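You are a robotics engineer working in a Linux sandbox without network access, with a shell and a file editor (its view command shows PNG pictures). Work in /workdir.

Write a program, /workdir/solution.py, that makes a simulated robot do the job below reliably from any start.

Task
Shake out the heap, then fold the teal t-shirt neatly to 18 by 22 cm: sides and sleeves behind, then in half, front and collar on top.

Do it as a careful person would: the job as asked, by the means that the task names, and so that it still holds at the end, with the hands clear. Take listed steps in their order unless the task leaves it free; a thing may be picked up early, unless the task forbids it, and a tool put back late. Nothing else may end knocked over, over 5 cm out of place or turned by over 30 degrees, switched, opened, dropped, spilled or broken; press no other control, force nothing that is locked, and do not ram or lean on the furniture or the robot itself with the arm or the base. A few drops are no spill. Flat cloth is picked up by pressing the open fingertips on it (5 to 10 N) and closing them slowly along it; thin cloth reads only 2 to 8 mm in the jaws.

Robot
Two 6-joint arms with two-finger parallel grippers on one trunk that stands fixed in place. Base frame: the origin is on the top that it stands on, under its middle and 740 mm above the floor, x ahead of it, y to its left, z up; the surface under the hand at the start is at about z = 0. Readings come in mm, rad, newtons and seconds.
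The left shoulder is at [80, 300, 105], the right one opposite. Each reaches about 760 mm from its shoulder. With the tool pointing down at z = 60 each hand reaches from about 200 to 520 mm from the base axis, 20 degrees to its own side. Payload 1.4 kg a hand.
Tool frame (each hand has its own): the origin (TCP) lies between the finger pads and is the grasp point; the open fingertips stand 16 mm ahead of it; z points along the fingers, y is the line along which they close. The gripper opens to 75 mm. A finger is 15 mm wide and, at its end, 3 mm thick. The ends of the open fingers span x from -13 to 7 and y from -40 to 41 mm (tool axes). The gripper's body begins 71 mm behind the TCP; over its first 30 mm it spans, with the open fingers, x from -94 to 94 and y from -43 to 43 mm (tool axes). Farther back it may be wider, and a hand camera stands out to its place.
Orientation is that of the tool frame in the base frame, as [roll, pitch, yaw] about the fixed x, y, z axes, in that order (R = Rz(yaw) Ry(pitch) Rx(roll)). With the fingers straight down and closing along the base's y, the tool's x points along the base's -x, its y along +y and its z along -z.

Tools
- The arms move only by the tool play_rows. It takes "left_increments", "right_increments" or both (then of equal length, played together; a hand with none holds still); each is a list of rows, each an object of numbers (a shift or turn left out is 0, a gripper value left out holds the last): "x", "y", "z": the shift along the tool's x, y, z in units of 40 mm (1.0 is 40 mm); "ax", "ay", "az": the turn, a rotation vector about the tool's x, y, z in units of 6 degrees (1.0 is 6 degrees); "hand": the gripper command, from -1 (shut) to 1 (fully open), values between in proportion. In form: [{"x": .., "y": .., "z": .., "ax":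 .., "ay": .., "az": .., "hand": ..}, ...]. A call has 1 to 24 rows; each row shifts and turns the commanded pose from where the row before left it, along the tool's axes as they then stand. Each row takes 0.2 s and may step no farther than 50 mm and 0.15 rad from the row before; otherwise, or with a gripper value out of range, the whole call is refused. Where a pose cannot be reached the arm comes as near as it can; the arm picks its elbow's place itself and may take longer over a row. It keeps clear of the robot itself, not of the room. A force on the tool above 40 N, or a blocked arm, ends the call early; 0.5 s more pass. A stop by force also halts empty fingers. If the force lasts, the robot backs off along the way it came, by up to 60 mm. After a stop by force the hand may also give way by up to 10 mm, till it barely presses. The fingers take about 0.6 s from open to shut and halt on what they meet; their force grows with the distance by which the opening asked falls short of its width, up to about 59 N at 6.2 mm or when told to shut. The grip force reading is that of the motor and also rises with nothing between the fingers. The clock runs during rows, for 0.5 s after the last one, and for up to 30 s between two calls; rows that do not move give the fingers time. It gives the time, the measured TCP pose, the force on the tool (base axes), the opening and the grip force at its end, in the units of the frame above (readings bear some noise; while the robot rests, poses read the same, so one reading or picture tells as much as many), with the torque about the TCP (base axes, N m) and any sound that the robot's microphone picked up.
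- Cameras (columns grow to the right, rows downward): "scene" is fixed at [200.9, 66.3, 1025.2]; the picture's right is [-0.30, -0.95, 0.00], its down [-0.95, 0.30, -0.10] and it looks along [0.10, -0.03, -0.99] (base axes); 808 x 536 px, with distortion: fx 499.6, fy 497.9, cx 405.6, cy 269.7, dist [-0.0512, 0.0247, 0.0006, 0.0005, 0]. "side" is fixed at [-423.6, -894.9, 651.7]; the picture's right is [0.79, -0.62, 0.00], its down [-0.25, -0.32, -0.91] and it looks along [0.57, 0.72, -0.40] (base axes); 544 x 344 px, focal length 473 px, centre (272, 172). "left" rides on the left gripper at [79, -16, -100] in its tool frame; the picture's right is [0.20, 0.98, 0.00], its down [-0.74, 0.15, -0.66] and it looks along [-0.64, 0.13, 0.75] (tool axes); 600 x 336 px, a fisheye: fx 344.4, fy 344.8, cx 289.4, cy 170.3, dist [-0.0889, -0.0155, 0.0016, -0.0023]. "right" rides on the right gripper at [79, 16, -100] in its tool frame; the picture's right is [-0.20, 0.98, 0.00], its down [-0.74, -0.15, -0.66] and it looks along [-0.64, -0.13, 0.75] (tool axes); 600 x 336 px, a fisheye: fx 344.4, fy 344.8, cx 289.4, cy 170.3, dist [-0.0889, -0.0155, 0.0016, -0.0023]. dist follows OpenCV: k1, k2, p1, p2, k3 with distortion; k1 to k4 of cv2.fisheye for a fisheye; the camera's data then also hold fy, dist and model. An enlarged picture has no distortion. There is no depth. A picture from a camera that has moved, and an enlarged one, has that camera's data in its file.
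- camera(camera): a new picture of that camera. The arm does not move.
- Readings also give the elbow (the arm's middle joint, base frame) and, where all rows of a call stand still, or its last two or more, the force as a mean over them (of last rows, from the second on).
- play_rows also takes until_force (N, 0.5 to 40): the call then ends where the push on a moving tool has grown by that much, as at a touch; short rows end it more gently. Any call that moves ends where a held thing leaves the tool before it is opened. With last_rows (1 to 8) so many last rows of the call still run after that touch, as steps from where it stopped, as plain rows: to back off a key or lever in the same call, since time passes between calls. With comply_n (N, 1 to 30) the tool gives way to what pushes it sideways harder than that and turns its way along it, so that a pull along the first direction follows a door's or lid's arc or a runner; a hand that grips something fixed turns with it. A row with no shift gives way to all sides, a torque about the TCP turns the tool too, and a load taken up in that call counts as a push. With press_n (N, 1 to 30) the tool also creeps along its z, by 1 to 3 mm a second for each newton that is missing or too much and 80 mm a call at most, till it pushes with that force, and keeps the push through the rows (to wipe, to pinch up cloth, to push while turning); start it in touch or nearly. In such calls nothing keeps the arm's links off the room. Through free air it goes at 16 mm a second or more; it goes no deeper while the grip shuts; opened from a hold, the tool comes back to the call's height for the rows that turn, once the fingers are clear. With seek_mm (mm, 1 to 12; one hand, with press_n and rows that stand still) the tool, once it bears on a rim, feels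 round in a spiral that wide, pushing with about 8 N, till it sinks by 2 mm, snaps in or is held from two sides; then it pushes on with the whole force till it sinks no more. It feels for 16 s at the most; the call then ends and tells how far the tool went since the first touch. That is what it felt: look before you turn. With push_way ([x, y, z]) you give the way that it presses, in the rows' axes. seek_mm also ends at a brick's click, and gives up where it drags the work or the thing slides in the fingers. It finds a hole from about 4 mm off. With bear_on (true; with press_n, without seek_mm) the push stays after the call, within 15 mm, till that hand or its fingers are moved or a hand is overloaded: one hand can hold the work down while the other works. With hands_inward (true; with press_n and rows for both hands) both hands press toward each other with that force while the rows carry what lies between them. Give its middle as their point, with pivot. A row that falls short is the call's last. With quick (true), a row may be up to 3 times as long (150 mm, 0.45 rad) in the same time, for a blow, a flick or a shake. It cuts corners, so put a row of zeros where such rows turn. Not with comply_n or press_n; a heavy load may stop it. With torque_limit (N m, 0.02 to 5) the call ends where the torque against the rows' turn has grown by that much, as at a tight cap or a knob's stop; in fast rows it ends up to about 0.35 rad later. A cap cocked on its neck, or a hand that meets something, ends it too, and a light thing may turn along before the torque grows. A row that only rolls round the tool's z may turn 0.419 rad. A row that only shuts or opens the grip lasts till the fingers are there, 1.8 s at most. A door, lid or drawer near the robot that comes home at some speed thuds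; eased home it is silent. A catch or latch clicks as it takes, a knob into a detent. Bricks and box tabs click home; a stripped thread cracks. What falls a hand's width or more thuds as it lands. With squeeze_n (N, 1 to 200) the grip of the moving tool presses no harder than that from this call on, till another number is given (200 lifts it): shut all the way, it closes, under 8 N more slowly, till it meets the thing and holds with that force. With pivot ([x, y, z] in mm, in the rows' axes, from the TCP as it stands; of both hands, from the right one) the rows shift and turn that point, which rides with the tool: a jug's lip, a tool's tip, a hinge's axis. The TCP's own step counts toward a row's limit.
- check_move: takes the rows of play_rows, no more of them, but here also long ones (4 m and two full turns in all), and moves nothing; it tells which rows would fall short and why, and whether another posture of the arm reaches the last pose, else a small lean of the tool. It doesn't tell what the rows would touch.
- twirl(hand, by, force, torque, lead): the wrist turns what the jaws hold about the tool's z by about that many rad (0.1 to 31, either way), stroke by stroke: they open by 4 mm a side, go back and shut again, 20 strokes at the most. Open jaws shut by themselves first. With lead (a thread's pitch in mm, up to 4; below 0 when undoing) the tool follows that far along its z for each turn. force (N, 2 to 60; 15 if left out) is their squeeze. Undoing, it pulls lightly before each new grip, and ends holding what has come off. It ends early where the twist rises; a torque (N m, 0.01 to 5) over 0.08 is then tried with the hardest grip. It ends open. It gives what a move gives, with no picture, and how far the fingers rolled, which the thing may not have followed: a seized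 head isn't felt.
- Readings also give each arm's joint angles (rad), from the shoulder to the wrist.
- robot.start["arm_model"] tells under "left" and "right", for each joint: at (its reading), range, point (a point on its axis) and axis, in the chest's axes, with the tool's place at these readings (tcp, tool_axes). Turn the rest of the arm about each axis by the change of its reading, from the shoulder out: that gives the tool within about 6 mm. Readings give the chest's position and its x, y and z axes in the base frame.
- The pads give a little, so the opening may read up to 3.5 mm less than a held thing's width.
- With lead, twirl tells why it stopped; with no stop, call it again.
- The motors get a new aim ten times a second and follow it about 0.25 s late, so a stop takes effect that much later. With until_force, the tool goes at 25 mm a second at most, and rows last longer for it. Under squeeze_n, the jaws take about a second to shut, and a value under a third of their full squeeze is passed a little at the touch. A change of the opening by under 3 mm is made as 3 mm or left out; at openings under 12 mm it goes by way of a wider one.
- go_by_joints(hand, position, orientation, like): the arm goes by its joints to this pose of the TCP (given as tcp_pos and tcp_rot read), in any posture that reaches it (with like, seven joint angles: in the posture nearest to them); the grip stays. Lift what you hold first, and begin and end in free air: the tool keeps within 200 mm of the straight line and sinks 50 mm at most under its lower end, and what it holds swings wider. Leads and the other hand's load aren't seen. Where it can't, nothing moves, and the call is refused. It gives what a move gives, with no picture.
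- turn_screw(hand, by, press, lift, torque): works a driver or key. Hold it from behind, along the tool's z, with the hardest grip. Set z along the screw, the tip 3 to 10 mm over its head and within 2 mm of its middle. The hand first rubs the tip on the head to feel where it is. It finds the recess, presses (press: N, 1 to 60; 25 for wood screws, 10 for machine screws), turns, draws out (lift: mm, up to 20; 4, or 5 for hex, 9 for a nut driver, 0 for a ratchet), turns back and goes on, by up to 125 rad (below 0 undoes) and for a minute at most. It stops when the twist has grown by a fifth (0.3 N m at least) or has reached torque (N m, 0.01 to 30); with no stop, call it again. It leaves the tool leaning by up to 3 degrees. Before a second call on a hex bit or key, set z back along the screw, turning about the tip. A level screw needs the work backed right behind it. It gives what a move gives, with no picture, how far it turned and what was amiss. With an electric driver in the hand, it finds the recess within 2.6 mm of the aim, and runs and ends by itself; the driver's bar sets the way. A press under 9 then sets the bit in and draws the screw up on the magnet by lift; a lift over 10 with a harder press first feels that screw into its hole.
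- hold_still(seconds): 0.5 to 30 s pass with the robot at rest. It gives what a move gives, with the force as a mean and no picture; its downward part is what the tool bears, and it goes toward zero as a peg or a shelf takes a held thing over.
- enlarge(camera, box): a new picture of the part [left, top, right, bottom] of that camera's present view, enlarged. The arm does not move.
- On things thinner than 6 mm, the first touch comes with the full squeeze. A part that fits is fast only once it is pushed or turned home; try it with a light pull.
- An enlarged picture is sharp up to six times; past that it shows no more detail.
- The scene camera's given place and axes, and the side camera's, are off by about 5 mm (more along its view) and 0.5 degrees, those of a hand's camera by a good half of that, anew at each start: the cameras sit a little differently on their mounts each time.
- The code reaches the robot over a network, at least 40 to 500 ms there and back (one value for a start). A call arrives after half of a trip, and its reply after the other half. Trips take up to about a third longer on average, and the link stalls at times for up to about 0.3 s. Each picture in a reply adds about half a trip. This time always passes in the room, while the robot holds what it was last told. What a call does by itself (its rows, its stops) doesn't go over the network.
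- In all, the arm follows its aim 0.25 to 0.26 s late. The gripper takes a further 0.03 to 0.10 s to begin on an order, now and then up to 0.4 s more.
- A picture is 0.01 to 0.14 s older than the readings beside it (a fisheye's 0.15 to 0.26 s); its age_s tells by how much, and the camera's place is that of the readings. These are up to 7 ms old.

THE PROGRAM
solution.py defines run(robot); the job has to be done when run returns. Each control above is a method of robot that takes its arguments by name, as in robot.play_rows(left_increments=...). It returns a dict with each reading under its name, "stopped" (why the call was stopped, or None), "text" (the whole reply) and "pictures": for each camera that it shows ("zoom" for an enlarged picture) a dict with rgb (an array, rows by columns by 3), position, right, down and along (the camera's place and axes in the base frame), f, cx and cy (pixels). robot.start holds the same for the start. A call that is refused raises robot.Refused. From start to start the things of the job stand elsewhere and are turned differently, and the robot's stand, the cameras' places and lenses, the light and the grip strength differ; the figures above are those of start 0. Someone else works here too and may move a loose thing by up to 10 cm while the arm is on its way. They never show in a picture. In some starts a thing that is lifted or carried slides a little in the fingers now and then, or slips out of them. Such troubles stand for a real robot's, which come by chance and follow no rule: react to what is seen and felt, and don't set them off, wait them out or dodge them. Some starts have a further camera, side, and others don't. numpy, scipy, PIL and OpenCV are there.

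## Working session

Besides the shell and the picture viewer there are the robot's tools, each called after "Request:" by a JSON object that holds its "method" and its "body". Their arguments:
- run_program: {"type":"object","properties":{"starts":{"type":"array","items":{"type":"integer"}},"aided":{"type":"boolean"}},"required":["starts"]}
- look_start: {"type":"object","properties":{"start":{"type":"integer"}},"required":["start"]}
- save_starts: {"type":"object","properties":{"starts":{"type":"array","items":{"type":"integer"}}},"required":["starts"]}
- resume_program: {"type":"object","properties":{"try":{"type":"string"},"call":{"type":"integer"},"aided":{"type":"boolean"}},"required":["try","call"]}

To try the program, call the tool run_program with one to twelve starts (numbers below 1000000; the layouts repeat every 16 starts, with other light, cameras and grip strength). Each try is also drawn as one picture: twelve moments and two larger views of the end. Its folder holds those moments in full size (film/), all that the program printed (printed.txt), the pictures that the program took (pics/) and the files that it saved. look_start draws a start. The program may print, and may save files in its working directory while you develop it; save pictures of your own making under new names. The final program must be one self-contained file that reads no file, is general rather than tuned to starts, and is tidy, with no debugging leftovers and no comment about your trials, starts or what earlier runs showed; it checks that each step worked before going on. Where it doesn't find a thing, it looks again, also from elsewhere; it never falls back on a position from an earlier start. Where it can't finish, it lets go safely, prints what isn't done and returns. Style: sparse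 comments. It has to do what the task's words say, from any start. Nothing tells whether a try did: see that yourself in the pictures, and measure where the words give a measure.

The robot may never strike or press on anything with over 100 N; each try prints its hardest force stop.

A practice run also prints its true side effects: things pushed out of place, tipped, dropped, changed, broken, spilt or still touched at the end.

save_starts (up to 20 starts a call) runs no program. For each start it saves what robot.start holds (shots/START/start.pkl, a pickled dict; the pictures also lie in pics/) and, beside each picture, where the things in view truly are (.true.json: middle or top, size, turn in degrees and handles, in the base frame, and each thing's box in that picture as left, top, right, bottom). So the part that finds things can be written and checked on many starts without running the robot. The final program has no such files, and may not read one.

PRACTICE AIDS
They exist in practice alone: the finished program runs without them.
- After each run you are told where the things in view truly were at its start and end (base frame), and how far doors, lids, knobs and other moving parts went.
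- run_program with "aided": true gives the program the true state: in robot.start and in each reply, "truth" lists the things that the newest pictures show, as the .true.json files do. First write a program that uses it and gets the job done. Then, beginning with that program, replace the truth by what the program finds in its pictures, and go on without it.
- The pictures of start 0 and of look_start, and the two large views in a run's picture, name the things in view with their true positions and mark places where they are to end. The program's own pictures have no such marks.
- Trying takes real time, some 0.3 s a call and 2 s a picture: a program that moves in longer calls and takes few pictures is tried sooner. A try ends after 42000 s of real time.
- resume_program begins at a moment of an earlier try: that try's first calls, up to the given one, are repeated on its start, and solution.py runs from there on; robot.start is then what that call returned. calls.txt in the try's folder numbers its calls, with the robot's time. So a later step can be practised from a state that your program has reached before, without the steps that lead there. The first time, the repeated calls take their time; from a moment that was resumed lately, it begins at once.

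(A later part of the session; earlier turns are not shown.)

```bash
cd /workdir; ls; ls dev runs; cat solution.py
```

```text
dev
pics
runs
shots
solution.py
start0
dev:
__pycache__
all0.png
all1.png
fake.py
geo.py
lib0.py
lib1.py
lib2.py
m.png
m2.png
mont.py
o.png

runs:
002_start1
003_start0
004_start0
004_start14
004_start2
004_start6
005_start0
005_start10
005_start11
005_start14
005_start15
005_start2
005_start3
005_start4
005_start5
005_start6
005_start7
005_start8
006_start0
import sys; sys.path.insert(0,'/workdir/dev')
from lib2 import *
def shake(w,n=2,amp=110):
    low={k:(v[0]+[0,0,-amp],v[1],None) for k,v in w.items() if k in SIDES}
    return [dict(low,n=1),dict({k:w[k] for k in low},n=1)]*n
def both(b,x,D,z,g=None,**kw): return dict({k:b.air(k,[x,SGN[k]*D,z],g) for k in SIDES},**kw)
def stretch(b,D,x,z,most):
    while D<most:
        T=(b.last['left_force'][1]-b.last['right_force'][1])/2; e=2*D-(b.pos('left')[1]-b.pos('right')[1]); b.log('tension',D,round(T,1),round(e,1))
        if e>16: break
        D+=12; b.go(both(b,x,D,z),tag='stretch')
    return (b.pos('left')[1]-b.pos('right')[1])/2
def run(robot):
    b=Bot(robot); no=start_no(); style=[0,2,4,6,9,14].index(no)%3
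    b.go({k:b.park(k) for k in SIDES})
    m=b.look('heap',z=15); tip,inw=lobe_of(m)
    k='left' if tip[1]>0 else 'right'
    b.pinch({k:(tip+inw*15,ang(inw)+np.pi/2)},width=50,style=style)
    for cyc in range(3):
        sg=SGN[k]; o=OTHER[k]; p=b.cmd[k][0]
        w1={k:b.air(k,[max(p[0],200),p[1]*0.8,170])}; w2={k:b.air(k,[260,-40*sg,380])}; w3={k:b.air(k,[260,-200*sg,540])}
        if cyc:
            w1[o]=b.air(o,[280,-300*sg,200]); w2[o]=b.air(o,[290,-330*sg,260],1.0); w3[o]=b.park(o)
        b.go(w1,w2,w3,*shake({k:w3[k]}),dict(n=2),tag='up')
        b.go({k:b.air(k,[260,-200*sg,480])},{k:b.air(k,[270,60*sg,270])},{k:b.air(k,[280,310*sg,100])},step=60,tag='drag')
        m=b.look(f'drag{cyc}',zoom=True)
        tip,inw=tail_of(m,b.pos(k)[:2]); L=np.linalg.norm(np.r_[tip+inw*15,0]-b.pos(k)); b.log('length',L)
        b.pinch({o:(tip+inw*15,ang(inw)+np.pi/2)},width=45,style=style)
        k=o
        if L>390: break
    for rep in range(3):
        D=L/2-5; p={k:b.cmd[k][0] for k in SIDES}
        w={k:b.air(k,[max(p[k][0],230),p[k][1],130]) for k in SIDES}
        b.go(w,both(b,330,D-15,280),both(b,330,D,430),tag='two up')
        D=stretch(b,D,330,430,240)
        x0=60+np.sqrt(max(185**2-(300-D)**2,90**2))
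        top=both(b,330,D,430)
        b.go(*shake(top),dict(n=1),both(b,x0,D,370,step=50),both(b,x0+10,D,290,n=1),both(b,380,D,130,step=50),both(b,440,D,60,step=40),tag='lay')
        m=b.look(f'lay{rep}',zoom=True)
        C=np.array(b.truth['own_corners']); near=[int(np.argmin(np.linalg.norm(C-b.pos(k),axis=1))) for k in SIDES]
        if b.truth['lies_open']>0.6 or rep==2: break
        tip,inw,t=hanging_corner(m,b.pos('right')[:2],b.pos('left')[:2]); free='left' if t>0 else 'right'
        L=min(np.linalg.norm(np.r_[tip+inw*15,0]-b.pos(OTHER[free])),430)
        b.go({free:(*b.cmd[free],0.2)},tag='let go')
        b.pinch({free:(tip+inw*15,ang(inw)+np.pi/2)},width=40,style=style,before=[{free:b.air(free,b.cmd[free][0]+[-20,30*SGN[free],80])}])
    b.go({k:(*b.cmd[k],0.2) for k in SIDES},tag='let go')
    b.go(both(b,420,D+40,150,1.0),{k:b.park(k) for k in SIDES},tag='park')
    m=b.look('open',zoom=True)
    C=np.array(b.truth['own_corners'])[:2,:2]; C=C[np.argsort(-C[:,1])]; T={}
    for k,c in zip(SIDES,C):
        inw=inward(m,c); T[k]=(c+inw*20,ang(inw)+np.pi/2)
    b.pinch(T,width=40,style=style)
    D=120; p={k:b.cmd[k][0] for k in SIDES}
    b.go({k:b.air(k,[max(p[k][0],230),p[k][1],130]) for k in SIDES},both(b,330,D,300),both(b,330,D,480),tag='hem up')
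    D=stretch(b,D,330,480,180)
    top=both(b,330,D,480)
    if no in (0,2,4): way=[both(b,140,D,440,step=50),both(b,150,D,350,n=2),both(b,380,D,110,step=50),both(b,470,D,35,step=40)]
    else: way=[both(b,490,D,440,step=50),both(b,480,D,350,n=2),both(b,230,D,110,step=50),both(b,120,D,30,step=40)]
    b.go(*shake(top),dict(n=1),*way,tag='lay')
    b.look('laid')
    b.go({k:(*b.cmd[k],0.2) for k in SIDES},tag='let go')
    b.go({k:b.air(k,b.cmd[k][0]+[0,25*SGN[k],90]) for k in SIDES},{k:b.park(k,1.0) for k in SIDES},tag='park')
    b.look('flat',zoom=True,extra=['side'])
```

```bash
cd /workdir; cat dev/lib0.py dev/lib1.py dev/lib2.py; cat dev/geo.py dev/mont.py dev/fake.py
```

```text
import numpy as np, cv2, time
from scipy.spatial.transform import Rotation as Rot, Slerp
SIDES=('left','right')
SGN={'left':1.0,'right':-1.0}
L1,L2,L3,BEND=264.0,252.3,74.0,0.2403
TOOL=np.array([44.0,0.0,166.3])
def base(side): return np.array([60.0,300.0*SGN[side],105.0])
def unit(v):
    v=np.asarray(v,float); return v/max(np.linalg.norm(v),1e-9)
def ik(side,p,R):
    """returns (margin, q, points)"""
    W=np.asarray(p,float)-R@TOOL; b=base(side); d=W-b
    q1=np.arctan2(d[1],d[0]); u=np.array([np.cos(q1),np.sin(q1),0]); n=np.array([-u[1],u[0],0]); a=R[:,2]
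    q5=np.arcsin(np.clip(a@n,-1,1)); pitch=np.arctan2(a@u,a[2])%(2*np.pi)
    if pitch>1.6*np.pi: pitch-=2*np.pi
    l=u*np.sin(pitch)+np.array([0,0,np.cos(pitch)])
    J=W-L3*l; r=(J-b)@u-20; h=J[2]-b[2]; D=np.hypot(r,h)
    c=np.clip((D*D-L1*L1-L2*L2)/(2*L1*L2),-1,1); e=np.arccos(c)
    q2=np.arctan2(r,h)-np.arctan2(L2*np.sin(e),L1+L2*np.cos(e)); q3=e+BEND; q4=pitch-q2-q3
    x0=np.cross(n,l); y0=np.cross(a,x0)
    q6=np.arctan2(R[:,0]@y0,R[:,0]@x0)
    E=b+20*u+L1*(u*np.sin(q2)+np.array([0,0,np.cos(q2)]))
    m=min((L1+L2-D)/150,q2+1.536,2.059-q2,3.054-q3,1.536-abs(q4),1.536-abs(q5),2.059-abs(q6),2.5-abs(q1))
    return m,np.array([q1,q2,q3,q4,q5,q6]),dict(E=E,J=J,W=W,x0=x0,l=l)
def orient(az,tilt,roll=0.0):
    """fingers lean by tilt from straight down toward azimuth az; roll about the fingers"""
    return (Rot.from_euler('z',az)*Rot.from_euler('y',np.pi-tilt)*Rot.from_euler('z',roll)).as_matrix()
def azimuth(side,p):
    d=np.asarray(p)[:2]-base(side)[:2]; return np.arctan2(d[1],d[0])
def auto(side,p,roll=0.0,tmin=0.0,wall=545,az=None):
    a=azimuth(side,p) if az is None else az
    best=None
    for t in np.arange(tmin,2.3,0.03):
        R=orient(a,t,roll); m,q,pt=ik(side,p,R)
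        front=(pt['W']-pt['x0']*65)[0]+25
        m=min(m,(wall-front)/200+0.1)
        if m>0.1: return R
        if best is None or m>best[0]: best=(m,R)
    print('unreachable',side,np.round(p),best[0])
    return best[1]
class Bot:
    def __init__(s,robot):
        s.r=robot; s.last=robot.start; s.cmd={}; s.grip={}
        if 'left_tcp_pos' not in s.last: s.last=robot.hold_still(seconds=0.5)
        for k in SIDES:
            s.sync(k); s.grip[k]=1.0 if s.last[k+'_opening']>30 else -1.0
        s.truth=robot.start.get('truth'); s.t0=time.time()
    def pos(s,k): return np.array(s.last[k+'_tcp_pos'])
    def rot(s,k): return Rot.from_euler('xyz',s.last[k+'_tcp_rot']).as_matrix()
    def sync(s,k): s.cmd[k]=(s.pos(k),s.rot(k))
    def play(s,paths,**kw):
        """paths: side -> list of (p,R,grip or None)"""
        n=max(len(v) for v in paths.values())
        for i in range(0,n,24):
            args={}
            for k,path in paths.items():
                rows=[]; p,R=s.cmd[k]
                for j in range(i,min(i+24,n)):
                    p2,R2,g=path[min(j,len(path)-1)]
                    d=R.T@(p2-p)/40; w=Rot.from_matrix(R.T@R2).as_rotvec()/np.radians(6)
                    row=dict(zip(('x','y','z','ax','ay','az'),map(float,np.round(np.r_[d,w],5))))
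                    if g is not None: row['hand']=float(g); s.grip[k]=g
                    rows.append(row); p,R=p2,R2
                s.cmd[k]=(np.array(p,float),R); args[k+'_increments']=rows
            s.last=r=s.r.play_rows(**args,**kw)
            odd=[l for l in r['text'].split('\n') if not l.startswith(('left_','right_','chest','clock')) and 'joints allow' not in l]
            if odd: print('   !',r['clock'],odd)
            for k in paths:
                if r['stopped'] or 'press_n' in kw or any(l.startswith(k+' hand out') for l in odd): s.sync(k)
            if r['stopped']: return r
        return r
    def line(s,k,p,R=None,g=None,start=None,n=None,step=40.0,turn=0.13):
        p0,R0=start[:2] if start else s.cmd[k]; p=np.asarray(p,float)
        if R is None: R=R0
        w=Rot.from_matrix(R0.T@R).as_rotvec()
        if n is None: n=max(1,int(np.ceil(max(np.linalg.norm(p-p0)/step,np.linalg.norm(w)/turn))))
        return [(p0+(p-p0)*t,R0@Rot.from_rotvec(w*t).as_matrix(),g) for t in np.arange(1,n+1)/n]
    def route(s,way,step=40.0,turn=0.13):
        """way: list of {side:(p,R[,g])}; synchronised straight segments"""
        sides={k for w in way for k in w}; out={k:[] for k in sides}; cur={k:s.cmd[k] for k in sides}
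        for w in way:
            st=w.get('step',step) if False else step
            n=max(len(s.line(k,v[0],v[1],start=cur[k],step=st,turn=turn)) for k,v in w.items())
            for k in sides:
                v=w.get(k,cur[k][:2])
                out[k]+=s.line(k,v[0],v[1],v[2] if len(v)>2 else None,start=cur[k],n=n); cur[k]=out[k][-1][:2]
        return out
    def go(s,*way,step=40.0,**kw): return s.play(s.route(way,step),**kw)
    def hand(s,sides,g,n=3,**kw):
        return s.play({k:[(*s.cmd[k],g)]*n for k in sides},**kw)
    def say(s,tag=''):
        r=s.last
        print(f"[{r['clock']:.1f}|{time.time()-s.t0:.0f}] {tag}",' | '.join(f"{k[0]} {np.round(s.pos(k))} e{np.round(s.pos(k)-s.cmd[k][0])} F{np.round(r[k+'_force'])} o{r[k+'_opening']} f{r[k+'_finger_force']}" for k in SIDES),flush=True)
    def pic(s,cam='scene',box=None):
        r=s.r.camera(camera=cam) if box is None else s.r.enlarge(camera=cam,box=[int(v) for v in box])
        for t in r.get('truth') or []:
            if 'shirt' in t['name']: s.truth=t; print('   truth',t['own_corners'],'neck',t['neck'],'open',t['lies_open'],'top',t['top_z'],{k:v for k,v in t.items() if k not in('own_corners','neck','lies_open','top_z','name','centre','corners','box')})
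        return r['pictures'][cam if box is None else 'zoom']
import os, pickle
from lib0 import *
from geo import project, ortho
XR,YR,S=(-60,640),(-560,560),1.0
OTHER={'left':'right','right':'left'}
TIP=np.array([-3.0,0,16.0])
def to_xy(rc): 
    rc=np.asarray(rc,float); return np.stack([XR[1]-rc[...,0]*S,YR[1]-rc[...,1]*S],-1)
def to_rc(p):
    p=np.asarray(p,float); return np.stack([(XR[1]-p[...,0])/S,(YR[1]-p[...,1])/S],-1)
def teal(im):
    o=cv2.GaussianBlur(im.astype(np.float32),(0,0),1.0)
    return ((o[...,1]-o[...,0])/(o[...,1]+o[...,0]+20)>0.13)
def biggest(m):
    m=cv2.morphologyEx(m.astype(np.uint8),cv2.MORPH_OPEN,np.ones((3,3),np.uint8))
    n,l,st,_=cv2.connectedComponentsWithStats(m)
    keep=[i for i in range(1,n) if st[i,4]>400]
    return np.isin(l,keep)
HAND=np.array([[94,43,-71],[94,-43,-71],[-94,43,-71],[-94,-43,-71],[79,0,-120],[-115,0,-166],[-115,0,-200]],float)
def down_pose(side,tip,close,wall=545):
    """tool orientation with the fingers closing along the angle close"""
    best=None
    for dc in (0,0.25,-0.25,0.5,-0.5):
      for az in (close+dc-np.pi/2,close+dc+np.pi/2):
        for t in np.radians([0,5,10,15,20,25,30,35,-5,-10,-15,-20,-25,-30,-35]):
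            R=orient(az,t); p=np.asarray(tip,float)-R@TIP
            m,q,pt=ik(side,p,R); m=min(m,ik(side,p+[0,0,60],R)[0])
            pts=HAND[:5]@R.T+p; motor=pt['W']-pt['x0']*55
            m=min(m,(wall-max(pts[:,0].max(),motor[0]+35))/100+0.05,(np.hypot(pts[:,0],pts[:,1]).min()-55)/100+0.05,
                  (np.hypot(*(pts[:,:2]-base(side)[:2]).T).min()-65)/100+0.05)
            cost=abs(t)+0.15*abs(q[5])+2*abs(dc)+20*max(0,0.12-m)
            if best is None or cost<best[0]: best=(cost,R,m,q)
    if best[2]<0.03: print('poor pose',side,np.round(tip),best[2])
    return best[1]
class Dev(Bot):
    n=0
    def look(s,tag,z=5,zoom=False,side=False):
        p=s.pic('scene'); rec={'scene':p,'truth':s.truth,'read':{k:v for k,v in s.last.items() if k!='pictures'}}
        o=ortho(p,XR,YR,S,z); m=biggest(teal(o))
        if zoom and m.any():
            pts=to_xy(np.argwhere(m)[::50]); uv=project(p,np.c_[pts,np.full(len(pts),z)])
            lo=np.maximum(uv.min(0)-8,0); hi=np.minimum(uv.max(0)+8,[808,536])
            rec['zoom']=s.r.enlarge(camera='scene',box=[int(v) for v in (*lo,*hi)])['pictures']['zoom']
        if side and 'side' in s.r.start['pictures']: rec['side']=s.r.camera(camera='side')['pictures']['side']
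        s.n+=1; name=f'v{s.n:02d}_{tag}'
        pickle.dump(rec,open(name+'.pkl','wb'))
        im=ortho(rec.get('zoom',p),XR,YR,S,z); im=np.where(im.sum(2,keepdims=True)>0,im,o).astype(np.uint8)
        if isinstance(s.truth,dict):
            for i,q in enumerate(s.truth['own_corners']+[s.truth['neck']]):
                c=np.array(p['position']); q=np.array(q); q=c+(q-c)*(z-c[2])/(q[2]-c[2])
                r_,c_=to_rc(q[:2]).astype(int); cv2.circle(im,(c_,r_),5,(255,0,0),1); cv2.putText(im,['H','H','S','S','N'][i],(c_+5,r_),0,0.6,(255,0,0),2)
        cv2.imwrite(name+'.jpg',im[...,::-1])
        return m
    def park_way(s,k):
        p=np.array([290,400*SGN[k],170.0]); return (p,auto(k,p))
    def air(s,k,p,g=None,**kw):
        p=np.array(p,float); return (p,auto(k,p,**kw),g)
    def pinch(s,targets,width=50,press=8,hover=90):
        """targets: side -> (xy, closing angle)"""
        g=width/37.5-1; w1={};w2={};w3={}
        for k,(xy,c) in targets.items():
            R=down_pose(k,[*xy,0],c); p=np.array([*xy,0])-R@TIP
            w1[k]=(p+[0,0,hover],R,g); w2[k]=(p+[0,0,15],R); w3[k]=(p+[0,0,-press],R)
        s.go(w1,w2,step=45)
        s.say('hover')
        paths={k:s.line(k,*w3[k],n=2) for k in targets}
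        for k in paths: paths[k]+=[(*w3[k],g)]
        s.play(paths); s.say('pressed')
        s.play({k:[(*s.cmd[k],v) for v in np.linspace(g,-1,5)[1:]] for k in targets}); s.say('pinched')
def start_no(): return int(os.getcwd().split('start')[-1].split('_')[0])
def corner_of(m):
    c=max(cv2.findContours(m.astype(np.uint8),cv2.RETR_EXTERNAL,cv2.CHAIN_APPROX_NONE)[0],key=len)[:,0,::-1]
    f=cv2.GaussianBlur(m.astype(np.float32),(0,0),18); v=f[c[:,0],c[:,1]]
    i=np.argmin(v); tip=to_xy(c[i]); pts=to_xy(np.argwhere(m)); near=pts[np.hypot(*(pts-tip).T)<45]
    return tip,unit(near.mean(0)-tip)
def tail_of(m,hand):
    pts=to_xy(np.argwhere(m)); d=np.hypot(*(pts-hand).T)
    d[(pts[:,1]-hand[1])*np.sign(hand[1])>0]=0
    tip=pts[d>d.max()-3].mean(0); near=pts[np.hypot(*(pts-tip).T)<45]
    return tip,unit(near.mean(0)-tip)
def ang(v): return np.arctan2(v[1],v[0])
import os, pickle, time
import numpy as np, cv2
from scipy.spatial.transform import Rotation as Rot
from lib0 import ik, orient, azimuth, base, unit, SIDES, SGN
from lib1 import XR,YR,S,OTHER,TIP,to_xy,to_rc,teal,biggest,ang,start_no
from geo import project, ortho
WALL=[548.0]
BODY=np.array([[94,0,-85],[30,43,-85],[30,-43,-85],[-94,43,-85],[-94,-43,-85],[79,0,-110]],float)
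def margin(side,p,R):
    m,q,pt=ik(side,p,R); pts=BODY@R.T+p
    motor=pt['W']-pt['x0']*80
    front=max(pts[:,0].max()+10,motor[0]+32,p[0]+25)
    low=pts[:,2]<170
    m=min(m,(WALL[0]-front)/100,(pts[:,2].min()-25)/100+0.1,pt['E'][0]/100+1.7)
    if low.any():
        m=min(m,(np.hypot(*pts[low,:2].T).min()-62)/100+0.08,(np.hypot(*(pts[low,:2]-base(side)[:2]).T).min()-85)/100+0.08)
    return m,q
def lean(side,p,R,need=0.07):
    """R leant in the arm's plane as little as makes the pose reachable"""
    a=azimuth(side,p); n=np.array([np.sin(a),-np.cos(a),0]); best=None
    for t in sorted(np.arange(-0.8,2.2,0.04),key=abs):
        Q=Rot.from_rotvec(n*t).as_matrix()@R; m=margin(side,p,Q)[0]
        if m>=need: return Q
        if best is None or m>best[0]+0.004: best=(m,Q)
    return best[1]
def down_pose(side,xy,close,free=0.5):
    best=None
    for dc in np.linspace(-free,free,5):
      for az in (close+dc-np.pi/2,close+dc+np.pi/2):
        for t in np.radians([0,7,14,21,28,34,-7,-14,-21,-28,-34]):
            R=orient(az,t); p=np.array([*xy,0.])-R@TIP
            m,q=margin(side,p,R); m=min(m,ik(side,p+[0,0,50],R)[0])
            cost=abs(t)+0.15*abs(q[5])+1.5*abs(dc)+20*max(0,0.1-m)
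            if best is None or cost<best[0]: best=(cost,R,m)
    return best[1],best[2],best[0]
class Bot:
    n=0
    def __init__(s,robot):
        s.r=robot; s.last=robot.start; s.cmd={}; s.t0=time.time(); s.truth=None; s.f=open('log.txt','w')
        if 'left_tcp_pos' not in s.last: s.last=robot.hold_still(seconds=0.5)
        for k in SIDES: s.sync(k)
    def log(s,*a): print(*a,file=s.f,flush=True)
    def pos(s,k): return np.array(s.last[k+'_tcp_pos'])
    def rot(s,k): return Rot.from_euler('xyz',s.last[k+'_tcp_rot']).as_matrix()
    def sync(s,k): s.cmd[k]=(s.pos(k),s.rot(k))
    def gap(s,k): return s.last[k+'_opening']
    def play(s,paths,tag='',**kw):
        n=max(len(v) for v in paths.values())
        for i in range(0,n,24):
            args={}; big=False
            for k,path in paths.items():
                rows=[]; p,R=s.cmd[k]
                for j in range(i,min(i+24,n)):
                    p2,R2,g=path[min(j,len(path)-1)]
                    d=R.T@(p2-p); w=Rot.from_matrix(R.T@R2).as_rotvec()
                    d*=min(1,148/(np.linalg.norm(d)+1e-9)); w*=min(1,0.44/(np.linalg.norm(w)+1e-9))
                    big|=np.linalg.norm(d)>49.5 or np.linalg.norm(w)>0.148
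                    row=dict(zip(('x','y','z','ax','ay','az'),map(float,np.round(np.r_[d/40,w/np.radians(6)],5))))
                    if g is not None: row['hand']=float(g)
                    rows.append(row); p,R=p+R@d,R@Rot.from_rotvec(w).as_matrix()
                s.cmd[k]=(p,R); args[k+'_increments']=rows
            s.last=r=s.r.play_rows(**args,**kw,**({'quick':True} if big else {}))
            odd=[l for l in r['text'].split('\n') if not l.startswith(('left_','right_','chest','clock','stops so')) and 'joints allow' not in l]
            if odd: s.log('   !',odd)
            for k in SIDES:
                if r['stopped'] or (k in paths and 'press_n' in kw) or any(l.startswith(k+' hand out') for l in odd): s.sync(k)
            if r['stopped']: break
        s.say(f'{tag}({n})'); return r
    def route(s,way,step=70.0,turn=0.22):
        """way: list of {side:(p,R,grip)} with an optional 'n' (rows) or 'step'"""
        sides=[k for k in SIDES if any(k in w for w in way)]; out={k:[] for k in sides}; cur={k:s.cmd[k] for k in sides}
        for w in way:
            seg={}
            for k in sides:
                p,R,g=w.get(k,(*cur[k],None)); seg[k]=(np.asarray(p,float)-cur[k][0],Rot.from_matrix(cur[k][1].T@R).as_rotvec(),g)
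            n=w.get('n') or max(1,int(np.ceil(max(max(np.linalg.norm(d)/w.get('step',step),np.linalg.norm(v)/turn) for d,v,g in seg.values()))))
            for k,(d,v,g) in seg.items():
                p0,R0=cur[k]
                for t in np.arange(1,n+1)/n:
                    p=p0+d*t; R=R0@Rot.from_rotvec(v*t).as_matrix()
                    out[k].append((p,R if t==1 or not d.any() else lean(k,p,R,0.02),g))
                cur[k]=out[k][-1][:2]
        return out
    def go(s,*way,tag='',step=70.0,**kw): return s.play(s.route(way,step),tag,**kw)
    def air(s,k,p,g=None,tilt=0.0,roll=0.0):
        p=np.array(p,float); return (p,lean(k,p,orient(azimuth(k,p),tilt,roll),0.1),g)
    def park(s,k,g=None): return s.air(k,[290,410*SGN[k],180],g)
    def say(s,tag=''):
        r=s.last
        s.log(f"[{r['clock']:.1f}|{time.time()-s.t0:.0f}] {tag}",' | '.join(f"{k[0]} {np.round(s.pos(k)).astype(int)} e{np.round(s.pos(k)-s.cmd[k][0]).astype(int)} F{np.round(r[k+'_force']).astype(int)} o{r[k+'_opening']} f{r[k+'_finger_force']:.0f}" for k in SIDES))
    def look(s,tag,z=8,zoom=False,extra=()):
        r=s.r.camera(camera='scene'); p=r['pictures']['scene']
        for t in r.get('truth') or []:
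            if 'shirt' in t['name']: s.truth=t
        rec={'scene':p,'truth':s.truth,'read':{k:v for k,v in s.last.items() if k!='pictures'}}
        o=ortho(p,XR,YR,S,z); m=biggest(teal(o))
        if zoom and m.any():
            pts=to_xy(np.argwhere(m)[::50]); uv=project(p,np.c_[pts,np.full(len(pts),z)])
            lo=np.maximum(uv.min(0)-8,0); hi=np.minimum(uv.max(0)+8,[808,536])
            rec['zoom']=s.r.enlarge(camera='scene',box=[int(v) for v in (*lo,*hi)])['pictures']['zoom']
        for c in extra:
            if c in s.r.start['pictures']: rec[c]=s.r.camera(camera=c)['pictures'][c]
        s.n+=1; name=f'v{s.n:02d}_{tag}'
        pickle.dump(rec,open(name+'.pkl','wb'))
        im=ortho(rec.get('zoom',p),XR,YR,S,z); im=np.where(im.sum(2,keepdims=True)>0,im,o).astype(np.uint8)
        if s.truth:
            t=s.truth; s.log('   ',name,'area',m.sum(),'open',t['lies_open'],'top',t['top_z'],np.array(t['own_corners']+[t['neck']]).astype(int).tolist())
            for i,q in enumerate(t['own_corners']+[t['neck']]):
                c=np.array(p['position']); q=np.array(q); q=c+(q-c)*(z-c[2])/(q[2]-c[2])
                r_,c_=to_rc(q[:2]).astype(int); cv2.circle(im,(c_,r_),5,(255,0,0),1); cv2.putText(im,'HHSSN'[i],(c_+5,r_),0,0.7,(255,0,0),2)
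        s.im=im; s.name=name; cv2.imwrite(name+'.jpg',im[...,::-1])
        return m
    def mark(s,xy,close=None,w=50):
        c=to_rc(xy)[::-1]; d=np.array([-np.sin(close),-np.cos(close)])*w/2
        cv2.line(s.im,tuple((c-d).astype(int)),tuple((c+d).astype(int)),(255,255,0),3); cv2.imwrite(s.name+'.jpg',s.im[...,::-1])
    def pinch(s,targets,width=50,press=5,hover=90,style=0,before=()):
        g=width/37.5-1; w1={};w2={'step':50};w3={'n':2}
        for k,(xy,c) in targets.items():
            R,m,_=down_pose(k,xy,c); p=np.array([*xy,0])-R@TIP
            if m<0.03: s.log('poor pose',k,xy,m)
            s.mark(xy,ang(R[:,1]),width)
            w1[k]=(p+[0,0,hover],lean(k,p+[0,0,hover],R,0.03),g); w2[k]=(p+[0,0,22],R,None); w3[k]=(p+[0,0,-press],R,None)
        paths=s.route([*before,w1,w2,w3])
        if style==0:
            s.play(paths,'pressed'); s.play({k:[(*s.cmd[k],-1.0)] for k in targets},'shut')
        elif style==1:
            s.play(paths,'pressed'); s.play({k:[(s.cmd[k][0]+[0,0,0.6*(i+1)],s.cmd[k][1],v) for i,v in enumerate([*np.linspace(g,-1,5)[1:],-1])] for k in targets},'shut')
        else:
            for k in paths: p,R,_=paths[k][-1]; paths[k]+=[(p+[0,0,0.6*i],R,None if i<1 else -1.0) for i in range(5)]
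            s.play(paths,'press+shut')
def inward(m,tip,r=45):
    pts=to_xy(np.argwhere(m)); return unit(pts[np.hypot(*(pts-tip).T)<r].mean(0)-tip)
def outline(m):
    return max(cv2.findContours(m.astype(np.uint8),cv2.RETR_EXTERNAL,cv2.CHAIN_APPROX_NONE)[0],key=len)[:,0,::-1]
def lobe_of(m):
    c=outline(m); v=cv2.GaussianBlur(m.astype(np.float32),(0,0),35)[c[:,0],c[:,1]]
    tip=to_xy(c[np.argmin(v)]); return tip,inward(m,tip)
def tail_of(m,hand):
    c=outline(m); pts=to_xy(c); d=np.hypot(*(pts-hand).T)
    d-=150*cv2.GaussianBlur(m.astype(np.float32),(0,0),15)[c[:,0],c[:,1]]
    d[(pts[:,1]-hand[1])*np.sign(hand[1])>0]=-1e3
    tip=pts[np.argmax(d)]; return tip,inward(m,tip)
def hanging_corner(m,A,B):
    c=outline(m); pts=to_xy(c); u=unit(B-A); n=np.array([-u[1],u[0]]); d=np.abs((pts-A)@n); t=(pts-(A+B)/2)@u
    v=d+0.35*np.abs(t)-200*cv2.GaussianBlur(m.astype(np.float32),(0,0),15)[c[:,0],c[:,1]]
    v[d<0.6*d.max()]=-1e3
    i=np.argmax(v); return pts[i],inward(m,pts[i]),t[i]
import numpy as np, cv2, json, pickle
def project(pic, P):
    P=np.asarray(P,float); d=P-np.asarray(pic['position'])
    x=d@np.asarray(pic['right']); y=d@np.asarray(pic['down']); z=d@np.asarray(pic['along'])
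    z=np.maximum(z,1e-3)
    x=x/z;y=y/z
    dist=pic.get('dist')
    if dist is not None:
        r2=x*x+y*y
        if pic.get('model')=='fisheye':
            r=np.sqrt(r2)+1e-9; t=np.arctan(r); k=dist
            td=t*(1+k[0]*t**2+k[1]*t**4+k[2]*t**6+k[3]*t**8); x=x*td/r;y=y*td/r
        else:
            k1,k2,p1,p2,k3=dist; g=1+k1*r2+k2*r2**2+k3*r2**3
            x,y=x*g+2*p1*x*y+p2*(r2+2*x*x), y*g+p1*(r2+2*y*y)+2*p2*x*y
    return np.stack([pic['cx']+pic['f']*x, pic['cy']+pic.get('fy',pic['f'])*y],-1)
def ortho(pic, xr=(-150,650), yr=(-600,600), s=1.0, z=0):
    xs=np.arange(xr[1],xr[0],-s); ys=np.arange(yr[1],yr[0],-s)
    X,Y=np.meshgrid(xs,ys,indexing='ij')
    uv=project(pic,np.stack([X,Y,np.full_like(X,z,dtype=float)],-1)).astype(np.float32)
    return cv2.remap(pic['rgb'],uv[...,0],uv[...,1],cv2.INTER_CUBIC)
def load(path):
    p=json.load(open(path[:-4]+'.json')); p['rgb']=cv2.imread(path)[...,::-1].copy(); return p
def grid(im,xr,yr,s,step=100):
    im=im.copy()
    for x in range(-1000,1000,step):
        r=int((xr[1]-x)/s)
        if 0<=r<im.shape[0]: im[r,::4]=(255,0,0); cv2.putText(im,str(x),(2,r),0,0.35,(255,0,0),1)
    for y in range(-1000,1000,step):
        c=int((yr[1]-y)/s)
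        if 0<=c<im.shape[1]: im[::4,c]=(255,0,0); cv2.putText(im,str(y),(c,10),0,0.35,(255,0,0),1)
    return im
import sys,cv2,numpy as np,os
def mont(files,out,cols=4,w=480):
    ims=[]
    for f in files:
        im=cv2.imread(f) if isinstance(f,str) else f
        s=w/im.shape[1]; im=cv2.resize(im,(w,int(im.shape[0]*s)),interpolation=cv2.INTER_AREA if s<1 else cv2.INTER_CUBIC)
        if isinstance(f,str): cv2.putText(im,f.replace('runs/','').replace('/workdir/','').replace('pics/','')[:-4],(4,14),0,0.45,(0,0,255),1)
        ims.append(im)
    rows=[]
    for i in range(0,len(ims),cols):
        r=ims[i:i+cols]; h=max(x.shape[0] for x in r)
        r=[np.pad(x,((0,h-x.shape[0]),(0,0),(0,0))) for x in r]; r+=[r[0]*0]*(cols-len(r)); rows.append(np.hstack(r))
    cv2.imwrite(out,np.vstack(rows))
if __name__=='__main__': mont(sys.argv[4:],sys.argv[1],int(sys.argv[2]),int(sys.argv[3]))
"""kinematic stand-in: catches coding errors and unreachable rows before a slow run"""
import sys,os,pickle,runpy,numpy as np,tempfile,json
sys.path.insert(0,'/workdir/dev')
from lib0 import ik,Rot
class Fake:
    class Refused(Exception): pass
    def __init__(s,no):
        s.start=pickle.load(open(f'/workdir/shots/{no}/start.pkl','rb')); s.tr=json.load(open(f'/workdir/shots/{no}/pics/000_scene.true.json'))['things']; s.start['truth']=s.tr
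        s.p={k:np.array(s.start[k+'_tcp_pos']) for k in('left','right')}; s.R={k:Rot.from_euler('xyz',s.start[k+'_tcp_rot']).as_matrix() for k in s.p}; s.t=0; s.g={k:75 for k in s.p}
    def reply(s):
        r={'stopped':None,'text':'clock','clock':s.t,'pictures':{},'truth':s.tr}
        for k in s.p: r.update({k+'_tcp_pos':list(s.p[k]),k+'_tcp_rot':list(Rot.from_matrix(s.R[k]).as_euler('xyz')),k+'_force':[0,0,0],k+'_opening':s.g[k],k+'_finger_force':0})
        return r
    def play_rows(s,quick=False,**kw):
        for k in s.p:
            rows=kw.get(k+'_increments')
            if not rows: continue
            assert len(rows)<=24; n=len(rows)
            for row in rows:
                d=np.array([row.get(a,0) for a in 'xyz'])*40; w=np.radians(6)*np.array([row.get(a,0) for a in('ax','ay','az')])
                f=3 if quick else 1
                assert np.linalg.norm(d)<=50*f and np.linalg.norm(w)<=0.15*f,(d,w); assert abs(row.get('hand',0))<=1
                s.p[k]=s.p[k]+s.R[k]@d; s.R[k]=s.R[k]@Rot.from_rotvec(w).as_matrix()
                if 'hand' in row: s.g[k]=max(4,(row['hand']+1)*37.5)
                m,q,pt=ik(k,s.p[k],s.R[k])
                if m<0: print('   FAKE unreachable',k,np.round(s.p[k]),np.round(q,2),round(m,2))
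        s.t+=0.2*n+0.7; return s.reply()
    def hold_still(s,seconds): s.t+=seconds; return s.reply()
    def camera(s,camera): r=s.reply(); r['pictures'][camera]=s.start['pictures'][camera]; s.t+=.3; return r
    def enlarge(s,camera,box): r=s.reply(); r['pictures']['zoom']=s.start['pictures'][camera]; s.t+=.3; return r
if __name__=='__main__':
    for no in map(int,sys.argv[1:]):
        d=f'/tmp/fake/x_start{no}'; os.makedirs(d,exist_ok=True); os.chdir(d)
        runpy.run_path('/workdir/solution.py')['run'](Fake(no%16))
```

Request:
{"method": "run_program", "body": {"starts": [0,2,4,6,9,14], "aided": true}}

```text
start 0: the program ran to its end; ended at 79 s after 44 calls; force stops 0; side effects: none; picture: runs/007_start0/film.png
truly, at the start (base frame, mm): teal t-shirt middle [184.0, -113.0, 32.0], its own corners (two of the hem, then the upper outer ends) [[152.0, -132.0, 2.0], [178.0, -78.0, 1.0], [181.0, -18.0, 1.0], [213.0, -169.0, 1.0]], the middle of its top edge [205.0, -95.0, 61.0], 19% lying open; black diamond middle [210.0, -517.0, 17.0], turned -106.0 degrees; beige diamond middle [135.0, -517.0, 8.0], turned -68.0 degrees; gold diamond middle [210.0, -602.0, 13.0], turned -64.0 degrees; black diamond middle [135.0, -602.0, 17.0], turned -111.0 degrees; beige diamond middle [60.0, -517.0, 8.0], turned -94.0 degrees
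truly, at the end (base frame, mm): teal t-shirt middle [339.0, 0.0, 7.0], its own corners (two of the hem, then the upper outer ends) [[457.0, 142.0, 13.0], [454.0, -133.0, 8.0], [264.0, -196.0, 1.0], [241.0, 191.0, 1.0]], the middle of its top edge [139.0, -2.0, 2.0], 73% lying open; black diamond middle [210.0, -517.0, 17.0], turned -106.0 degrees; beige diamond middle [135.0, -517.0, 8.0], turned -68.0 degrees; gold diamond middle [210.0, -602.0, 13.0], turned -64.0 degrees; black diamond middle [135.0, -602.0, 17.0], turned -111.0 degrees; beige diamond middle [60.0, -517.0, 8.0], turned -94.0 degrees; beige diamond middle [60.0, -602.0, 8.0], turned -70.0 degrees

start 2: the program crashed; ended at 63 s after 29 calls; force stops 0; side effects: tee on the floor; picture: runs/007_start2/film.png
truly, at the start (base frame, mm): teal t-shirt middle [167.0, 102.0, 32.0], its own corners (two of the hem, then the upper outer ends) [[201.0, 117.0, 2.0], [168.0, 66.0, 1.0], [158.0, 7.0, 1.0], [144.0, 161.0, 1.0]], the middle of its top edge [144.0, 86.0, 61.0], 19% lying open; beige diamond middle [240.0, 517.0, 8.0], turned 86.0 degrees; beige diamond middle [165.0, 517.0, 8.0], turned 112.0 degrees; beige diamond middle [240.0, 602.0, 8.0], turned 110.0 degrees; black diamond middle [90.0, 517.0, 17.0], turned 74.0 degrees; black diamond middle [165.0, 602.0, 17.0], turned 69.0 degrees; gold diamond middle [90.0, 602.0, 13.0], turned 116.0 degrees
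truly, at the end (base frame, mm): teal t-shirt middle [361.0, 27.0, -724.0], its own corners (two of the hem, then the upper outer ends) [[265.0, 204.0, -736.0], [281.0, -93.0, -735.0], [380.0, -187.0, -726.0], [358.0, 226.0, -738.0]], the middle of its top edge [353.0, -9.0, -739.0], 37% lying open; beige diamond middle [240.0, 517.0, 8.0], turned 86.0 degrees; beige diamond middle [165.0, 517.0, 8.0], turned 112.0 degrees; beige diamond middle [240.0, 602.0, 8.0], turned 110.0 degrees; black diamond middle [90.0, 517.0, 17.0], turned 74.0 degrees; black diamond middle [165.0, 602.0, 17.0], turned 69.0 degrees; gold diamond middle [90.0, 602.0, 13.0], turned 116.0 degrees
/workdir/dev/lib2.py:132: RuntimeWarning: Mean of empty slice.
  pts=to_xy(np.argwhere(m)); return unit(pts[np.hypot(*(pts-tip).T)<r].mean(0)-tip)
  ret = um.true_divide(
Traceback (most recent call last):
  File "solution.py", line 52, in run
    b.pinch(T,width=40,style=style)
    ~~~~~~~^^^^^^^^^^^^^^^^^^^^^^^^
  File "/workdir/dev/lib2.py", line 119, in pinch
    R,m,_=down_pose(k,xy,c); p=np.array([*xy,0])-R@TIP
          ~~~~~~~~~^^^^^^^^
  File "/workdir/dev/lib2.py", line 31, in down_pose
    R=orient(az,t); p=np.array([*xy,0.])-R@TIP
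  File "/workdir/dev/lib0.py", line 27, in orient
    return (Rot.from_euler('z',az)*Rot.from_euler('y',np.pi-tilt)*Rot.from_euler('z',roll)).as_matrix()
            ~~~~~~~~~~~~~~~~~~~~~~^~~~~~~~~~~~~~~~~~~~~~~~~~~~~~~
  File "scipy/spatial/transform/_rotation.pyx", line 2692, in scipy.spatial.transform._rotation.Rotation.__mul__
  File "scipy/spatial/transform/_rotation.pyx", line 870, in scipy.spatial.transform._rotation.Rotation.__init__
ValueError: Found zero norm quaternions in `quat`.

start 4: the program ran to its end; ended at 102 s after 50 calls; force stops 0; side effects: none; picture: runs/007_start4/film.png
truly, at the start (base frame, mm): teal t-shirt middle [280.0, -130.0, 32.0], its own corners (two of the hem, then the upper outer ends) [[256.0, -158.0, 2.0], [264.0, -99.0, 1.0], [247.0, -41.0, 1.0], [327.0, -174.0, 1.0]], the middle of its top edge [294.0, -106.0, 61.0], 19% lying open; black diamond middle [260.0, -567.0, 17.0], turned -106.0 degrees; beige diamond middle [185.0, -567.0, 8.0], turned -68.0 degrees; gold diamond middle [260.0, -652.0, 13.0], turned -64.0 degrees; beige diamond middle [110.0, -567.0, 8.0], turned -94.0 degrees; black diamond middle [185.0, -652.0, 17.0], turned -111.0 degrees
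truly, at the end (base frame, mm): teal t-shirt middle [427.0, 92.0, 14.0], its own corners (two of the hem, then the upper outer ends) [[456.0, 139.0, 51.0], [481.0, -142.0, 15.0], [378.0, 125.0, 37.0], [260.0, 143.0, 1.0]], the middle of its top edge [382.0, 185.0, 33.0], 31% lying open; black diamond middle [260.0, -567.0, 17.0], turned -106.0 degrees; beige diamond middle [185.0, -567.0, 8.0], turned -68.0 degrees; beige diamond middle [110.0, -567.0, 8.0], turned -94.0 degrees; gold diamond middle [260.0, -652.0, 13.0], turned -64.0 degrees; black diamond middle [185.0, -652.0, 17.0], turned -111.0 degrees; beige diamond middle [110.0, -652.0, 8.0], turned -70.0 degrees

start 6: the program ran to its end; ended at 95 s after 56 calls; force stops 0; side effects: none; picture: runs/007_start6/film.png
truly, at the start (base frame, mm): teal t-shirt middle [278.0, -152.0, 32.0], its own corners (two of the hem, then the upper outer ends) [[251.0, -178.0, 2.0], [265.0, -119.0, 1.0], [254.0, -59.0, 1.0], [320.0, -200.0, 1.0]], the middle of its top edge [295.0, -129.0, 61.0], 19% lying open; black diamond middle [260.0, -567.0, 17.0], turned -106.0 degrees; beige diamond middle [185.0, -567.0, 8.0], turned -68.0 degrees; gold diamond middle [260.0, -652.0, 13.0], turned -64.0 degrees
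truly, at the end (base frame, mm): teal t-shirt middle [261.0, 75.0, 13.0], its own corners (two of the hem, then the upper outer ends) [[160.0, 140.0, 44.0], [140.0, -147.0, 24.0], [148.0, 135.0, 1.0], [505.0, 119.0, 4.0]], the middle of its top edge [288.0, 141.0, 3.0], 47% lying open; black diamond middle [260.0, -567.0, 17.0], turned -106.0 degrees; beige diamond middle [185.0, -567.0, 8.0], turned -68.0 degrees; beige diamond middle [110.0, -567.0, 8.0], turned -94.0 degrees; gold diamond middle [260.0, -652.0, 13.0], turned -64.0 degrees; black diamond middle [185.0, -652.0, 17.0], turned -111.0 degrees; beige diamond middle [110.0, -652.0, 8.0], turned -70.0 degrees

start 9: the program ran to its end; ended at 112 s after 53 calls; force stops 0; side effects: none; picture: runs/007_start9/film.png
truly, at the start (base frame, mm): teal t-shirt middle [236.0, -255.0, 32.0], its own corners (two of the hem, then the upper outer ends) [[204.0, -273.0, 2.0], [231.0, -219.0, 1.0], [235.0, -159.0, 1.0], [265.0, -311.0, 1.0]], the middle of its top edge [258.0, -236.0, 61.0], 19% lying open; black diamond middle [260.0, -567.0, 17.0], turned -106.0 degrees; beige diamond middle [185.0, -567.0, 8.0], turned -68.0 degrees; gold diamond middle [260.0, -652.0, 13.0], turned -64.0 degrees; beige diamond middle [110.0, -567.0, 8.0], turned -94.0 degrees; black diamond middle [185.0, -652.0, 17.0], turned -111.0 degrees
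truly, at the end (base frame, mm): teal t-shirt middle [397.0, -30.0, 13.0], its own corners (two of the hem, then the upper outer ends) [[458.0, 241.0, 15.0], [276.0, 33.0, 8.0], [430.0, -246.0, 10.0], [301.0, 38.0, 3.0]], the middle of its top edge [399.0, -136.0, 2.0], 37% lying open; beige diamond middle [110.0, -567.0, 8.0], turned -94.0 degrees; beige diamond middle [185.0, -567.0, 8.0], turned -68.0 degrees; black diamond middle [260.0, -567.0, 17.0], turned -106.0 degrees

start 14: the program ran to its end; ended at 111 s after 54 calls; force stops 0; side effects: none; picture: runs/007_start14/film.png
truly, at the start (base frame, mm): teal t-shirt middle [281.0, -176.0, 32.0], its own corners (two of the hem, then the upper outer ends) [[247.0, -191.0, 2.0], [280.0, -140.0, 1.0], [290.0, -81.0, 1.0], [304.0, -235.0, 1.0]], the middle of its top edge [304.0, -160.0, 61.0], 19% lying open; black diamond middle [260.0, -567.0, 17.0], turned -106.0 degrees; beige diamond middle [185.0, -567.0, 8.0], turned -68.0 degrees; gold diamond middle [260.0, -652.0, 13.0], turned -64.0 degrees; beige diamond middle [110.0, -567.0, 8.0], turned -94.0 degrees; black diamond middle [185.0, -652.0, 17.0], turned -111.0 degrees
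truly, at the end (base frame, mm): teal t-shirt middle [285.0, -335.0, 17.0], its own corners (two of the hem, then the upper outer ends) [[323.0, -380.0, 2.0], [261.0, -373.0, 2.0], [252.0, -296.0, 18.0], [303.0, -333.0, 5.0]], the middle of its top edge [460.0, -327.0, 20.0], 27% lying open; black diamond middle [260.0, -567.0, 17.0], turned -106.0 degrees; beige diamond middle [185.0, -567.0, 8.0], turned -68.0 degrees; beige diamond middle [110.0, -567.0, 8.0], turned -94.0 degrees; gold diamond middle [260.0, -652.0, 13.0], turned -64.0 degrees; black diamond middle [185.0, -652.0, 17.0], turned -111.0 degrees; beige diamond middle [110.0, -652.0, 8.0], turned -70.0 degrees
```

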